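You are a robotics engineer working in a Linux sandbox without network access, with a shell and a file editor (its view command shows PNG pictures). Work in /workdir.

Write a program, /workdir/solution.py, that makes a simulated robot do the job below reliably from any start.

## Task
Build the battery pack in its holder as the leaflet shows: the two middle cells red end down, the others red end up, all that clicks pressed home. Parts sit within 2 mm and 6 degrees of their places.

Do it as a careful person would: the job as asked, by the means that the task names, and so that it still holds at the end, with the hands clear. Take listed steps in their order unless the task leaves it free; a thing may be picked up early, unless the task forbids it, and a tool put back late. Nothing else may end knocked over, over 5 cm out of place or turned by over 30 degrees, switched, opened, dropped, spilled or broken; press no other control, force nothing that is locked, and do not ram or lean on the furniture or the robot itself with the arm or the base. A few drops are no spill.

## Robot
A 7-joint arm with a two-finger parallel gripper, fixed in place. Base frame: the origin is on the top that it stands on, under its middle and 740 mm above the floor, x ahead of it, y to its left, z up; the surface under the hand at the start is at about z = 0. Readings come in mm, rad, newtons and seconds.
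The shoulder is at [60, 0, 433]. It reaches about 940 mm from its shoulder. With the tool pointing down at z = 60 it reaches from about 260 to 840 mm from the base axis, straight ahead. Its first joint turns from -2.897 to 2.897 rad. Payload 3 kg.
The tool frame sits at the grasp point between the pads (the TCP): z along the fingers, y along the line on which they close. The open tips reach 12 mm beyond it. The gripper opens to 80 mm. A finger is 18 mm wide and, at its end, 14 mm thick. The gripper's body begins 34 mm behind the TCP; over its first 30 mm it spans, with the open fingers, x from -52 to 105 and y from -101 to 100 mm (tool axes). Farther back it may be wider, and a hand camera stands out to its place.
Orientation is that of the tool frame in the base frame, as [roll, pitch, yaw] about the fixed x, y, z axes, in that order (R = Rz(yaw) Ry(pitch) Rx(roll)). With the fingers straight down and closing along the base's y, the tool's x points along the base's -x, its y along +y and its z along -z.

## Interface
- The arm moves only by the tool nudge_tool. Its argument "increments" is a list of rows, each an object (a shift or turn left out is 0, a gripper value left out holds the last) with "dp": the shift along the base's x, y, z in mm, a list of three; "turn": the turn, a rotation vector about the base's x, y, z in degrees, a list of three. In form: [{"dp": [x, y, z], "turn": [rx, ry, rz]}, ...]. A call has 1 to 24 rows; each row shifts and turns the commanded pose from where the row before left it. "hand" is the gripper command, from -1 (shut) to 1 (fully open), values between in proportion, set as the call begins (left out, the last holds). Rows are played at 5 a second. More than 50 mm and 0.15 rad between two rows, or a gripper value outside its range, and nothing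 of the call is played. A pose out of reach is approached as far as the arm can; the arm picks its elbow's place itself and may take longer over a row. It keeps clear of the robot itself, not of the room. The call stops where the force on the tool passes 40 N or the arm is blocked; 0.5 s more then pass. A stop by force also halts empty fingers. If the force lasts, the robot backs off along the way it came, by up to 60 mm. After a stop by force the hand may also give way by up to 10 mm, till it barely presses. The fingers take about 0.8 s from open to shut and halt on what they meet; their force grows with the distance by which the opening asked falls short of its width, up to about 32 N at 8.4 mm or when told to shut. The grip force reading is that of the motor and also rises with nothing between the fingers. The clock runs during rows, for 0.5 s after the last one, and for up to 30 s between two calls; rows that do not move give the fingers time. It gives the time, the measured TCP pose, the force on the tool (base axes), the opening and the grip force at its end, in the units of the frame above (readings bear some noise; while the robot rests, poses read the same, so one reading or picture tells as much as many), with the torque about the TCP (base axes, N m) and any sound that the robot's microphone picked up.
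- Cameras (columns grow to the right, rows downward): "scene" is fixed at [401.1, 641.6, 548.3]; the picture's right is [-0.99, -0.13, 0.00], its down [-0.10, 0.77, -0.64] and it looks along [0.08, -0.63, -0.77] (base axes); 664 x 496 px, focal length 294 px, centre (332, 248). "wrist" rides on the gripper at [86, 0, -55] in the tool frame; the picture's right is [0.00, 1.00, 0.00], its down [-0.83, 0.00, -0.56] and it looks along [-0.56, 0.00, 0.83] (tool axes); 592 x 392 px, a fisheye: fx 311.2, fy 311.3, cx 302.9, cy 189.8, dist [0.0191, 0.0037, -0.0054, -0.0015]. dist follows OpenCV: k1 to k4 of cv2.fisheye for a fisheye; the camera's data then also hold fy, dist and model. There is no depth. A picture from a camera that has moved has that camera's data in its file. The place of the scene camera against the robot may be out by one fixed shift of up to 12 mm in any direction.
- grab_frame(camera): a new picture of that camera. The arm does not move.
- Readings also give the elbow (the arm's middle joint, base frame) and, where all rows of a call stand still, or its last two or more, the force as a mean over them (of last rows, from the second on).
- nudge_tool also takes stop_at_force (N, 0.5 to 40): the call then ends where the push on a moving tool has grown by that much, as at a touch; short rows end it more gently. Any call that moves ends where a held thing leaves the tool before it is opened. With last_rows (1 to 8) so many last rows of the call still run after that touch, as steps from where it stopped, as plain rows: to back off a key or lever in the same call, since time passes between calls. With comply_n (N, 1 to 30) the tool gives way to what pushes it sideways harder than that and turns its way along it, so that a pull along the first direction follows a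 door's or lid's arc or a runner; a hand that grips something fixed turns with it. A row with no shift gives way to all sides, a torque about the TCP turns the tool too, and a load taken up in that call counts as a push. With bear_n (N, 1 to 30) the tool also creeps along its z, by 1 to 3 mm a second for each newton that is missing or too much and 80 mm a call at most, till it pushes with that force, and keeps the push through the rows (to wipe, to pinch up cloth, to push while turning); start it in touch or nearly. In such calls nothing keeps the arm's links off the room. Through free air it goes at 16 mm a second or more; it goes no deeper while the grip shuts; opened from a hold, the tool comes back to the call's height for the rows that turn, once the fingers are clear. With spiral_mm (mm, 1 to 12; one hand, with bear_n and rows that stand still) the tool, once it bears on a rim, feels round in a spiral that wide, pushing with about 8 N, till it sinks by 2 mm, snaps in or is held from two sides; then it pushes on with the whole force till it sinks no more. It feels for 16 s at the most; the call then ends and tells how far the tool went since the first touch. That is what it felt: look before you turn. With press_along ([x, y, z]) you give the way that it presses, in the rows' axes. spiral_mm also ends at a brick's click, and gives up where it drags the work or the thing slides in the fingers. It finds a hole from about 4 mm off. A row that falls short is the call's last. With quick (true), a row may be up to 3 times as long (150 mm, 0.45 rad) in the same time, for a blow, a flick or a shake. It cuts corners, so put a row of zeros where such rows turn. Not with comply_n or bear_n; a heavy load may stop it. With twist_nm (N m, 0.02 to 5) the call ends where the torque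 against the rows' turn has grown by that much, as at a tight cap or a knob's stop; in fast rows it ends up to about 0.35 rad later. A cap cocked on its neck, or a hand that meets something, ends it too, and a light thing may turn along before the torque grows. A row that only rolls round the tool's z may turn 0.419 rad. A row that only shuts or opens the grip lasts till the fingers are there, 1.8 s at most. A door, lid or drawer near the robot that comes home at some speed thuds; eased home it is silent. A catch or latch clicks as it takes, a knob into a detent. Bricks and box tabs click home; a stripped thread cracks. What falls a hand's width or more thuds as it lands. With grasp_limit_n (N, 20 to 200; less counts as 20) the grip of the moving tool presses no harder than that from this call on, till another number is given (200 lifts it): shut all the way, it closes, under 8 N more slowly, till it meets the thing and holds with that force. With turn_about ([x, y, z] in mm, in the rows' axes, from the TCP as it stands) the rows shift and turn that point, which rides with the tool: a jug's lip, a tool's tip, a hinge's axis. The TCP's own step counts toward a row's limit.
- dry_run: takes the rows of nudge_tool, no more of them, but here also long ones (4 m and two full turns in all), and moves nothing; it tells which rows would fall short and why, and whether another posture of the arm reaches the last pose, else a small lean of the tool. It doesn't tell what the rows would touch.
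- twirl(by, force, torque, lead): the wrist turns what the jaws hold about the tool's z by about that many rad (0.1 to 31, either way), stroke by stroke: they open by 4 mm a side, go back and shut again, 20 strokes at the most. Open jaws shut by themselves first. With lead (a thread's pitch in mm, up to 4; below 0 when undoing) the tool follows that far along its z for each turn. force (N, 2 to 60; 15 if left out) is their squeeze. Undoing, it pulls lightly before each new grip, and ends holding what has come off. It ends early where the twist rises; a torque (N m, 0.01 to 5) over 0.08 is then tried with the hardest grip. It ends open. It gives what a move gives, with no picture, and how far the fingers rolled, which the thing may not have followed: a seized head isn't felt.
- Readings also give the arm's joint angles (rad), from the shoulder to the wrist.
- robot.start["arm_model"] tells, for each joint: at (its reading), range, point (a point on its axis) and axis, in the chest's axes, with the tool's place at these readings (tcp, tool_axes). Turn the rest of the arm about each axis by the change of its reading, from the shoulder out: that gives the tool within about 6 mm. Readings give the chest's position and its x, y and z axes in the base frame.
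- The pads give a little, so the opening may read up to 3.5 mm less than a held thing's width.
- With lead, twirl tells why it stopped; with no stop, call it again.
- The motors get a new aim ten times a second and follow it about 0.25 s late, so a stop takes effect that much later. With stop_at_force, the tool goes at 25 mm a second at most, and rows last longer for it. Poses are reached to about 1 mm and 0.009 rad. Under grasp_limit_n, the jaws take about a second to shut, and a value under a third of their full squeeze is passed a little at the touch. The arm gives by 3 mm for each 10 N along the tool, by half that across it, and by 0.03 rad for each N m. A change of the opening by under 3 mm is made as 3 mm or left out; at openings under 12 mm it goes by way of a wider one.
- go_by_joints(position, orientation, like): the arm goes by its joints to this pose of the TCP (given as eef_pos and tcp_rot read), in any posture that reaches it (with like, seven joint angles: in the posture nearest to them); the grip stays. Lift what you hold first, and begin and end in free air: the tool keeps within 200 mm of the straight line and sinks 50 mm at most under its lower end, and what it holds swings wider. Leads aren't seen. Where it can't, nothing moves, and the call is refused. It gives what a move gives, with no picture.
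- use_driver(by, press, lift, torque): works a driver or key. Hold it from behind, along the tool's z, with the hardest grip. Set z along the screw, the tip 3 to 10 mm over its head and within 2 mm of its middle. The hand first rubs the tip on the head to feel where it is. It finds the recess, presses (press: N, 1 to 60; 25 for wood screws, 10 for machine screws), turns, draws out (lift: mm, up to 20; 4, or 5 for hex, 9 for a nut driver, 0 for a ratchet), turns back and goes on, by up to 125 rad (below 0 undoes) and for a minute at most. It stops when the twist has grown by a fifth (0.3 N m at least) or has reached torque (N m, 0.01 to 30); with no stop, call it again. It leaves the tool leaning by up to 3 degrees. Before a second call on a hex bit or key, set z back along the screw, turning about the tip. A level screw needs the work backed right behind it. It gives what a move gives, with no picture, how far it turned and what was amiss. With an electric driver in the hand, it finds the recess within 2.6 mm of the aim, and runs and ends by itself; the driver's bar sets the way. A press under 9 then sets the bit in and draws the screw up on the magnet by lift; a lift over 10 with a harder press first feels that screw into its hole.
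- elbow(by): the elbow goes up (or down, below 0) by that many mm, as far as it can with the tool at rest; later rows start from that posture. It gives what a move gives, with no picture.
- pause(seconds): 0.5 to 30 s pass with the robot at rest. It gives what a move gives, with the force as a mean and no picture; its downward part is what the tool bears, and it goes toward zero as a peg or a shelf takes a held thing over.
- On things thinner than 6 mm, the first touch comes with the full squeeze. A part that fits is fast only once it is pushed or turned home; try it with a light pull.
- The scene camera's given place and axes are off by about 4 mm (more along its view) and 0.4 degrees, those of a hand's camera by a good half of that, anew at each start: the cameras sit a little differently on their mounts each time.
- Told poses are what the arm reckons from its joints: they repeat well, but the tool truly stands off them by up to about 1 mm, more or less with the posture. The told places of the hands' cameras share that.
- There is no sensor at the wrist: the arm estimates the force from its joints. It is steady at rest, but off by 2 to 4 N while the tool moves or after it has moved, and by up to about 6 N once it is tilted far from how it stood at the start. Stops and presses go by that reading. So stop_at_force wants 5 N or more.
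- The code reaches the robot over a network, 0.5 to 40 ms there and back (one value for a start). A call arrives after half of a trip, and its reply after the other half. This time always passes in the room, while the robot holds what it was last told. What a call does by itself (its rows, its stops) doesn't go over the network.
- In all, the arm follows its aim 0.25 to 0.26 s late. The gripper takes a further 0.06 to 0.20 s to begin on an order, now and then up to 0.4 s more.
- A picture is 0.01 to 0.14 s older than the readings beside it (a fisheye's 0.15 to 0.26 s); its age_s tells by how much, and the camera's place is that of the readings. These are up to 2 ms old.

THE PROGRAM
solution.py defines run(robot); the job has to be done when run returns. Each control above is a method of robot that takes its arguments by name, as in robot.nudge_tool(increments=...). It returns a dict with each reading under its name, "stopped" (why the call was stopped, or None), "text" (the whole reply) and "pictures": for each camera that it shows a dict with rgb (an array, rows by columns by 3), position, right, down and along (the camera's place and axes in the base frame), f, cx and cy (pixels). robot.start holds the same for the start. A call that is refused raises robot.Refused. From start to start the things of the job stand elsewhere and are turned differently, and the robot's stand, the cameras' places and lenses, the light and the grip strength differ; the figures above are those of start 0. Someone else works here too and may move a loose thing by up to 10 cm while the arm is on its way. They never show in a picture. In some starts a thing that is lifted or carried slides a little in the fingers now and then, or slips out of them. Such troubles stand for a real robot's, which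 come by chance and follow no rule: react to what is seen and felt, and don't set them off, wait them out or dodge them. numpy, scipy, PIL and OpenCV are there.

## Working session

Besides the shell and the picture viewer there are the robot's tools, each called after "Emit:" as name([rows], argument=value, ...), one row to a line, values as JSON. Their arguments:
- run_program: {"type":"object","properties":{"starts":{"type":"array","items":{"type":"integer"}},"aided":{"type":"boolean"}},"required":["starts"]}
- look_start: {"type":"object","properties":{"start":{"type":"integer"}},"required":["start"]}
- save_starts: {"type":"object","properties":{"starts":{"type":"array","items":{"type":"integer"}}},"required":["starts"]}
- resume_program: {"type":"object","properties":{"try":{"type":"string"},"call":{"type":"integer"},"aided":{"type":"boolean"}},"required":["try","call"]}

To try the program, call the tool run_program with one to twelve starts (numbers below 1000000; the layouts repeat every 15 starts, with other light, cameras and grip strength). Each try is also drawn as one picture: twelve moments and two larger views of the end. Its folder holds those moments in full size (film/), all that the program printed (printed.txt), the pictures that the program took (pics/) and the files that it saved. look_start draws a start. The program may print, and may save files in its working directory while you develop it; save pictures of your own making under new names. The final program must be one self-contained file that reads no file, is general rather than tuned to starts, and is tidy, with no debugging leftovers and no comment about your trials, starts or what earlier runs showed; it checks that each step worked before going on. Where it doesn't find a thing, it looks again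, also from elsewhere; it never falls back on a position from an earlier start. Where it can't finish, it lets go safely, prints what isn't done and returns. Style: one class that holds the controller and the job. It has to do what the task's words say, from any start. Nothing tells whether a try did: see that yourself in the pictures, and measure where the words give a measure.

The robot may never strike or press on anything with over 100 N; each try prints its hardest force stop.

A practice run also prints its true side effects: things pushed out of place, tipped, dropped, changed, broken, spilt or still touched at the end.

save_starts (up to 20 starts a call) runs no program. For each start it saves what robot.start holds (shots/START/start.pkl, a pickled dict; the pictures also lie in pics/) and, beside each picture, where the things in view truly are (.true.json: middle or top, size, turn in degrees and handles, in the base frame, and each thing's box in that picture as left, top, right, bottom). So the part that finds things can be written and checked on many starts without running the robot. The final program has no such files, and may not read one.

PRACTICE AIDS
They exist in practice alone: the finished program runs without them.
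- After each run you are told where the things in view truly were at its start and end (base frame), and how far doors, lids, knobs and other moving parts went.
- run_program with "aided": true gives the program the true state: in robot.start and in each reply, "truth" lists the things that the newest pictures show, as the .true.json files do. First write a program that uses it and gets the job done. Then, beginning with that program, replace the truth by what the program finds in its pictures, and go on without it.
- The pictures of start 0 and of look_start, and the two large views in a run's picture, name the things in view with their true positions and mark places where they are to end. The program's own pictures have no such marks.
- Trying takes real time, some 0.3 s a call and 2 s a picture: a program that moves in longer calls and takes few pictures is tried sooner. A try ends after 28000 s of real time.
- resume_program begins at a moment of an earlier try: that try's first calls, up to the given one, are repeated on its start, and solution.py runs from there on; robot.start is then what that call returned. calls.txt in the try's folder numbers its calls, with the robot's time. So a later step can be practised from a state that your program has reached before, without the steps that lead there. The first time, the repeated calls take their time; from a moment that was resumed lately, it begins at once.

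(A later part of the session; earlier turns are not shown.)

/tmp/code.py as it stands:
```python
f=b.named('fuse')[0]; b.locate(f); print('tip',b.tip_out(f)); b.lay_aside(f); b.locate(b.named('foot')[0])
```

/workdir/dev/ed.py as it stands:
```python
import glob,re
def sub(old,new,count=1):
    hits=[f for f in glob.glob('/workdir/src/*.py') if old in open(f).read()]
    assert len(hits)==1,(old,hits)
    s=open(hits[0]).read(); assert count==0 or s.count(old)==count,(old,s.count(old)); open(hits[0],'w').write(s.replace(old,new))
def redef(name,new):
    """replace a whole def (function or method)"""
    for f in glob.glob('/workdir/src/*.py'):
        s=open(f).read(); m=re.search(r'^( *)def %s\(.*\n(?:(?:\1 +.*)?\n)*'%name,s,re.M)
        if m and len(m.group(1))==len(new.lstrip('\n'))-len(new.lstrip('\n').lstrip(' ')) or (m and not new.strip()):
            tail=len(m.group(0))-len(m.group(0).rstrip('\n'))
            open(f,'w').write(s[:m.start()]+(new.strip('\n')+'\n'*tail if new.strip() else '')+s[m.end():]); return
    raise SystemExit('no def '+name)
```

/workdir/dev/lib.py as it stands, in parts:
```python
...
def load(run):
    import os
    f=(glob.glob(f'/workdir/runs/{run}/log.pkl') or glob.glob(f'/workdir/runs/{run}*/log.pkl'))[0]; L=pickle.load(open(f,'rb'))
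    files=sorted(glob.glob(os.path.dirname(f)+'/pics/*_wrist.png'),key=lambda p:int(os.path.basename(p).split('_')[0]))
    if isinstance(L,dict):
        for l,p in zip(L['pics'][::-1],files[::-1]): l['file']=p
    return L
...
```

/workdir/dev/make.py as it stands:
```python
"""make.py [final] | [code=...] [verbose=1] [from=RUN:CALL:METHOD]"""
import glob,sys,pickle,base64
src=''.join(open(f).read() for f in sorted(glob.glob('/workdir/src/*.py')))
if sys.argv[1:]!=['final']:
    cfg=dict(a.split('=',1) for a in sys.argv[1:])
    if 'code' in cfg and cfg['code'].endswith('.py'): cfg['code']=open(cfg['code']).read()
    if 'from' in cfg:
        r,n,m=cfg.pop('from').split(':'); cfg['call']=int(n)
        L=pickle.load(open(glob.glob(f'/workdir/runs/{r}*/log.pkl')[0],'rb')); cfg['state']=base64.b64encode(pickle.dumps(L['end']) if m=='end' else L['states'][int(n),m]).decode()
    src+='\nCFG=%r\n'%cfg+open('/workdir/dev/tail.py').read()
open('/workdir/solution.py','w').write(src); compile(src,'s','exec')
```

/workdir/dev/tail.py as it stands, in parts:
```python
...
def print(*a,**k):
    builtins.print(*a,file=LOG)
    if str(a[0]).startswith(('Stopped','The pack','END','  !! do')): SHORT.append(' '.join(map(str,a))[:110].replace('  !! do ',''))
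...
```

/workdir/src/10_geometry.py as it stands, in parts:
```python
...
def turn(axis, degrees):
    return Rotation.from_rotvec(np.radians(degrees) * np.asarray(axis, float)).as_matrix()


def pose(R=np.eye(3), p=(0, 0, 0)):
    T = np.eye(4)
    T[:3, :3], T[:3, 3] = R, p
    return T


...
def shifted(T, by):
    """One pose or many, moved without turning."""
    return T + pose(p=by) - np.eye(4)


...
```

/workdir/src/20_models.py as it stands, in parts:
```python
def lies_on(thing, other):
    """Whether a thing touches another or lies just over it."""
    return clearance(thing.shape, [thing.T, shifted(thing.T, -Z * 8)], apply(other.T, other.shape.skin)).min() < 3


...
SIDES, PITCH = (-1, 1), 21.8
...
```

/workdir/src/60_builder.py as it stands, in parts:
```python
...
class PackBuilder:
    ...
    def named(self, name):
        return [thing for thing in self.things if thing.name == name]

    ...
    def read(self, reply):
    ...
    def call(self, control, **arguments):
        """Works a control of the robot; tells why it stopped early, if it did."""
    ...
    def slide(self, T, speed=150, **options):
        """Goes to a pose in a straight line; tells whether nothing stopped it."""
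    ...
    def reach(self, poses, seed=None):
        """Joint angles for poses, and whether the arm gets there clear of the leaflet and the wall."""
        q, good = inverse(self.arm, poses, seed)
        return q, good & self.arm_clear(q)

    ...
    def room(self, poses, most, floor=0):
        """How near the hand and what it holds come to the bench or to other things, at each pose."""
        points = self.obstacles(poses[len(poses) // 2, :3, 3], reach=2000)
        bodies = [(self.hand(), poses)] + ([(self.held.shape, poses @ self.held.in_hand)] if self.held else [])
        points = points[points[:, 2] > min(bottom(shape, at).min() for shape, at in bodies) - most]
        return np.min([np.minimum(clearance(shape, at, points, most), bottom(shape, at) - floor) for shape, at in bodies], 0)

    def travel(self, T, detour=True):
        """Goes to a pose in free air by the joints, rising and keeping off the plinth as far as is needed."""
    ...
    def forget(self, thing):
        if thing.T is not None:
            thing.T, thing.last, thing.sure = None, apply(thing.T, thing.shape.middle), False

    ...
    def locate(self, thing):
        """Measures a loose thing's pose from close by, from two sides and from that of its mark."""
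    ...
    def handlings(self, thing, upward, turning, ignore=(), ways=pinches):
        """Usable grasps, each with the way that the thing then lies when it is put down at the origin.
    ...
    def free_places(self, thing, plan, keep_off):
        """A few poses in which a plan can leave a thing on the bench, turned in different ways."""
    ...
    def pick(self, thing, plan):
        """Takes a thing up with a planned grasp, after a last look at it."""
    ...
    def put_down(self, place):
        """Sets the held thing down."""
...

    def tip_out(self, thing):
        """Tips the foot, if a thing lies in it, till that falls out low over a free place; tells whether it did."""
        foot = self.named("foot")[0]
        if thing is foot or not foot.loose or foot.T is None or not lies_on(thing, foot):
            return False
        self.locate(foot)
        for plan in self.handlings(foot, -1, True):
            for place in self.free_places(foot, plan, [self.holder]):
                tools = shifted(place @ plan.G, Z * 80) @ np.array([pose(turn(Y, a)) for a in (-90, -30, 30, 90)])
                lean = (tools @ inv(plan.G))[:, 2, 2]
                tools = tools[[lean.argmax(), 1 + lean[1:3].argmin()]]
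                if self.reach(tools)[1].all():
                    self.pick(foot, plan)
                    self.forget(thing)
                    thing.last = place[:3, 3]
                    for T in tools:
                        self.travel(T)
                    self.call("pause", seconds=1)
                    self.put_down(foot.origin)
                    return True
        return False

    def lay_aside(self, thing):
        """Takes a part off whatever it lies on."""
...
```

View /workdir/runs/030_start66/film.png

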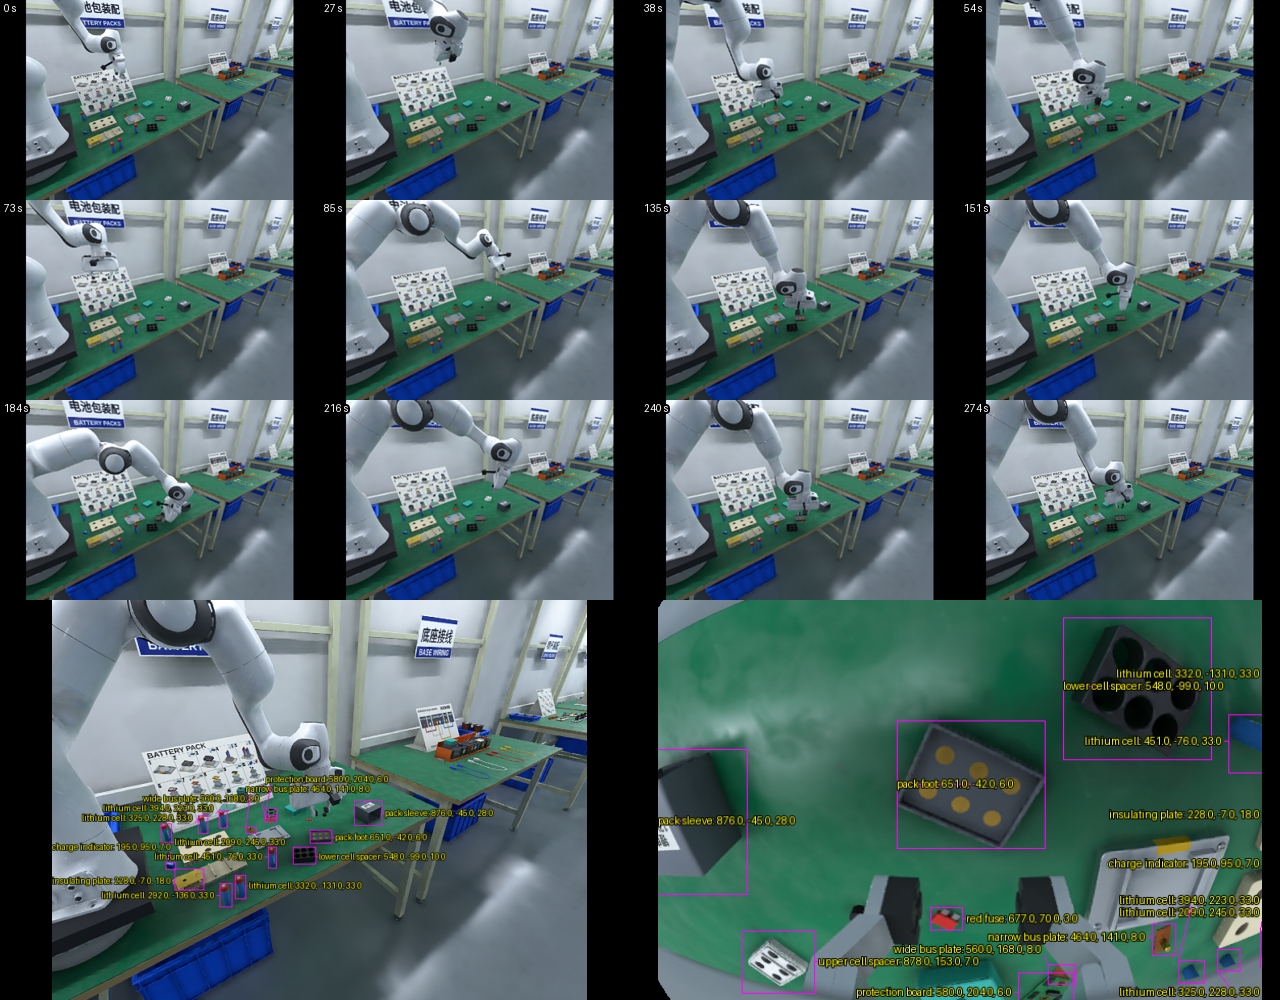

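```bash
cd /workdir && timeout 60 python - <<'E'
exec(open('/workdir/dev/ed.py').read())
redef('tip_out','''
    def tip_out(self, thing):
        """Tips the foot, if a thing lies in it, till that slides out low over a free place; tells whether it did."""
        foot = self.named("foot")[0]
        if thing is foot or not foot.loose or foot.T is None or not lies_on(thing, foot):
            return False
        self.locate(foot)
        for plan in self.handlings(foot, -1, True):
            for on_edge in self.free_places(foot, plan, [self.holder]):
                tool = on_edge @ plan.G
                tools = shifted(tool, Z * (100 - tool[2, 3])) @ np.array([pose(turn(Y, 25 * side)) for side in SIDES])
                tipped, ready = sorted(tools, key=lambda T: (T @ inv(plan.G))[2, 2])
                if self.reach(tools)[1].all() and self.room(tools, 20.).min() >= 20:
                    self.pick(foot, plan)
                    self.forget(thing)
                    thing.last = on_edge[:3, 3]
                    self.travel(ready)
                    self.slide(tipped)
                    self.call("pause", seconds=1)
                    self.put_down(foot.origin)
                    return True
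        return False
''')
E
python dev/make.py code=/tmp/code.py from=029_start66:88:locate
```

```text
(no output)
```

Emit:
resume_program(try="029_start66", call=88, aided=true)

```text
start 66: the program ran to its end; ended at 240 s after 59 calls; force stops 0; side effects: none; picture: runs/031_start66/film.png
truly, at the start (base frame, mm): pack foot middle [651.0, -42.0, 6.0], turned -30.0 degrees; lower cell spacer middle [548.0, -99.0, 10.0], turned -27.0 degrees; lithium cell middle [292.0, -136.0, 33.0], turned 109.0 degrees; lithium cell middle [209.0, 245.0, 33.0], turned 30.0 degrees; lithium cell middle [332.0, -131.0, 33.0], turned -62.0 degrees; lithium cell middle [325.0, 228.0, 33.0], turned 109.0 degrees; lithium cell middle [451.0, -76.0, 33.0], turned 8.0 degrees; lithium cell middle [394.0, 223.0, 33.0], turned -82.0 degrees; upper cell spacer middle [878.0, 153.0, 7.0], turned -142.0 degrees; wide bus plate middle [560.0, 168.0, 8.0], turned 62.0 degrees; narrow bus plate middle [464.0, 141.0, 8.0], turned 16.0 degrees; insulating plate middle [228.0, -7.0, 18.0], turned 3.0 degrees; protection board middle [580.0, 204.0, 6.0], turned -117.0 degrees; red fuse middle [647.0, -61.0, 11.0], turned 60.0 degrees; charge indicator middle [195.0, 95.0, 7.0], turned 41.0 degrees; pack sleeve middle [876.0, -45.0, 28.0], turned -176.0 degrees
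truly, at the end (base frame, mm): pack foot middle [652.0, -42.0, 6.0], turned -30.0 degrees; lower cell spacer middle [548.0, -99.0, 10.0], turned -27.0 degrees; lithium cell middle [292.0, -136.0, 33.0], turned 109.0 degrees; lithium cell middle [209.0, 245.0, 33.0], turned 30.0 degrees; lithium cell middle [332.0, -131.0, 33.0], turned -62.0 degrees; lithium cell middle [325.0, 228.0, 33.0], turned 109.0 degrees; lithium cell middle [451.0, -76.0, 33.0], turned 8.0 degrees; lithium cell middle [394.0, 223.0, 33.0], turned -82.0 degrees; wide bus plate middle [560.0, 168.0, 8.0], turned 62.0 degrees; narrow bus plate middle [464.0, 141.0, 8.0], turned 16.0 degrees; insulating plate middle [228.0, -7.0, 18.0], turned 3.0 degrees; protection board middle [580.0, 204.0, 6.0], turned -117.0 degrees; red fuse middle [786.0, -125.0, 3.0], turned 98.0 degrees; charge indicator middle [195.0, 95.0, 7.0], turned 41.0 degrees; pack sleeve middle [876.0, -45.0, 28.0], turned -176.0 degrees; pack lid middle [672.0, 164.0, 16.0], turned 15.0 degrees
END calls 147 real 75 wait 60 sim 240
```

```bash
cd /workdir && cut -c1-200 runs/031_start66/log.txt; timeout 60 python - <<'E'
exec(open('/workdir/dev/off.py').read())
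L=load('031_start66')
for n,name,k,r in L['calls']:
    if name!='grab_frame' and 111<n<123: print(n,name,r['eef_pos'],Rotation.from_euler('xyz',r['tcp_rot']).as_matrix()[2].round(2),r['joint angles'],r.get('heard'))
E
echo "f=b.named('fuse')[0]; b.lay_aside(f)" > /tmp/code.py; python dev/make.py code=/tmp/code.py from=029_start66:88:locate
```

```text
  locate@88 fuse c=[642.1 -48.4   9.2] up=[ 1.  0. -0.] yaw 30.4 truth d=[-0.9 -0.4  0.2] yaw -166.0 tilt 90 
  locate@94 foot c=[650.8 -42.3   5.2] up=[ 0. -0.  1.] yaw 149.7 truth d=[-0.2 -0.3 -0.8] yaw -30.0 tilt 0 
  pick@100 w 73.3 off [ 0.1 -0.1  0.7] [-0.2  0.2 -0.2] 
    check_hold@122 sup 0.97 [2.8 0.1 1.5] [0.1 4.8 0. ] true [ 0.1 -0.6 -0.9]
tip True
  search@126 fuse c=[ 785.9 -125.4    3. ] up=[-1. -0.  0.] yaw 74.3 truth d=[-0.1 -0.4 -0. ] yaw 98.0 tilt 90 
  locate@126 fuse c=[ 786.2 -125.     2.4] up=[-1. -0. -0.] yaw -75.6 truth d=[ 0.2  0.  -0.6] yaw 98.0 tilt 90 [5s]
  locate@140 foot c=[651.1 -42.5   5.2] up=[-0. -0.  1.] yaw 149.8 truth d=[-0.9 -0.5 -0.8] yaw -30.0 tilt 0 
END calls 147 real 75 wait 60 sim 240
112 go_by_joints [657.3, -31.6, 89.9] [ 0.7  -0.   -0.71] [0.145, 0.974, -0.037, 1.51, -0.602, 1.253, -0.552] None
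113 go_by_joints [672.9, -42.1, 74.5] [ 0.13  0.31 -0.94] [-0.063, 0.932, 0.007, 1.56, -0.059, 0.991, -1.274] None
114 go_by_joints [720.9, -117.8, 100.0] [-0.34  0.   -0.94] [-0.269, 0.892, 0.042, 1.614, 0.49, 0.714, -2.002] None
115 nudge_tool [721.8, -117.5, 100.9] [-0.94 -0.   -0.34] [-0.716, 1.236, 0.398, 1.271, 0.796, 1.281, -2.358] None
116 pause [721.8, -117.6, 100.7] [-0.94 -0.   -0.35] [-0.716, 1.234, 0.396, 1.271, 0.794, 1.279, -2.358] None
117 go_by_joints [721.6, -118.1, 149.9] [-0.94 -0.   -0.35] [-0.742, 1.115, 0.415, 1.368, 0.808, 1.285, -2.33] None
118 go_by_joints [637.4, -35.6, 91.8] [-0.16  0.59 -0.79] [-0.302, 0.977, 0.197, 1.475, 0.105, 1.302, -1.459] None
119 go_by_joints [657.4, -31.6, 150.3] [ 0.7   0.   -0.71] [0.129, 0.843, -0.01, 1.574, -0.609, 1.316, -0.583] None
120 go_by_joints [657.4, -31.5, 47.9] [ 0.7  -0.01 -0.71] [0.136, 1.072, -0.026, 1.447, -0.621, 1.222, -0.524] None
121 pause [657.1, -31.6, 47.9] [ 0.7  -0.01 -0.71] [0.136, 1.072, -0.026, 1.447, -0.62, 1.223, -0.524] None
```

Emit:
resume_program(try="029_start66", call=88, aided=true)

```text
start 66: the program ran to its end; ended at 195 s after 30 calls; force stops 0; side effects: none; picture: runs/032_start66/film.png
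truly, at the start (base frame, mm): pack foot middle [651.0, -42.0, 6.0], turned -30.0 degrees; lower cell spacer middle [548.0, -99.0, 10.0], turned -27.0 degrees; lithium cell middle [292.0, -136.0, 33.0], turned 109.0 degrees; lithium cell middle [209.0, 245.0, 33.0], turned 30.0 degrees; lithium cell middle [332.0, -131.0, 33.0], turned -62.0 degrees; lithium cell middle [325.0, 228.0, 33.0], turned 109.0 degrees; lithium cell middle [451.0, -76.0, 33.0], turned 8.0 degrees; lithium cell middle [394.0, 223.0, 33.0], turned -82.0 degrees; upper cell spacer middle [878.0, 153.0, 7.0], turned -142.0 degrees; wide bus plate middle [560.0, 168.0, 8.0], turned 62.0 degrees; narrow bus plate middle [464.0, 141.0, 8.0], turned 16.0 degrees; insulating plate middle [228.0, -7.0, 18.0], turned 3.0 degrees; protection board middle [580.0, 204.0, 6.0], turned -117.0 degrees; red fuse middle [647.0, -61.0, 11.0], turned 60.0 degrees; charge indicator middle [195.0, 95.0, 7.0], turned 41.0 degrees; pack sleeve middle [876.0, -45.0, 28.0], turned -176.0 degrees
truly, at the end (base frame, mm): pack foot middle [651.0, -42.0, 6.0], turned -30.0 degrees; lower cell spacer middle [548.0, -99.0, 10.0], turned -27.0 degrees; lithium cell middle [292.0, -136.0, 33.0], turned 109.0 degrees; lithium cell middle [209.0, 245.0, 33.0], turned 30.0 degrees; lithium cell middle [332.0, -131.0, 33.0], turned -62.0 degrees; lithium cell middle [325.0, 228.0, 33.0], turned 109.0 degrees; lithium cell middle [451.0, -76.0, 33.0], turned 8.0 degrees; lithium cell middle [394.0, 223.0, 33.0], turned -82.0 degrees; upper cell spacer middle [878.0, 153.0, 7.0], turned -142.0 degrees; wide bus plate middle [560.0, 168.0, 8.0], turned 62.0 degrees; narrow bus plate middle [464.0, 141.0, 8.0], turned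 16.0 degrees; insulating plate middle [228.0, -7.0, 18.0], turned 3.0 degrees; protection board middle [580.0, 204.0, 6.0], turned -117.0 degrees; red fuse middle [516.0, 244.0, 3.0], turned -151.0 degrees; charge indicator middle [195.0, 95.0, 7.0], turned 41.0 degrees; pack sleeve middle [876.0, -45.0, 28.0], turned -176.0 degrees
END calls 118 real 33 wait 27 sim 195
```

```bash
cd /workdir && cut -c1-200 runs/032_start66/log.txt
```

```text
  locate@88 fuse c=[642.1 -48.3   8.9] up=[1. 0. 0.] yaw 79.4 truth d=[-0.9 -0.3 -0.1] yaw -166.0 tilt 90 
  plan_shift@94 w 18 gap 6 tcp(part) [12.4 -1.6  9.1] tilt 8 cam +8 -> [508. 242.   2.] up [1. 0. 0.] 
  pick@94 w 11.2 off [0.5 0.  1.1] [0.1 0.  0.2] 
    check_hold@108 sup 0.16 [-0.8  0.2 -0.5] [ 0. -0. -0.] true [ 1.3  2.2 -1.7]
  locate@112 fuse c=[516.3 244.2   2.5] up=[ 1. -0. -0.] yaw -4.5 truth d=[ 0.3  0.2 -0.5] yaw -151.0 tilt 90 
END calls 118 real 33 wait 27 sim 195
```

```bash
cd /workdir; wc -l src/*.py; python dev/make.py; wc -l solution.py
```

```text
   39 src/00_head.py
  183 src/10_geometry.py
  130 src/20_models.py
  391 src/30_vision.py
   53 src/40_arm.py
   52 src/50_grasps.py
  775 src/60_builder.py
 1623 total
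1725 solution.py
```

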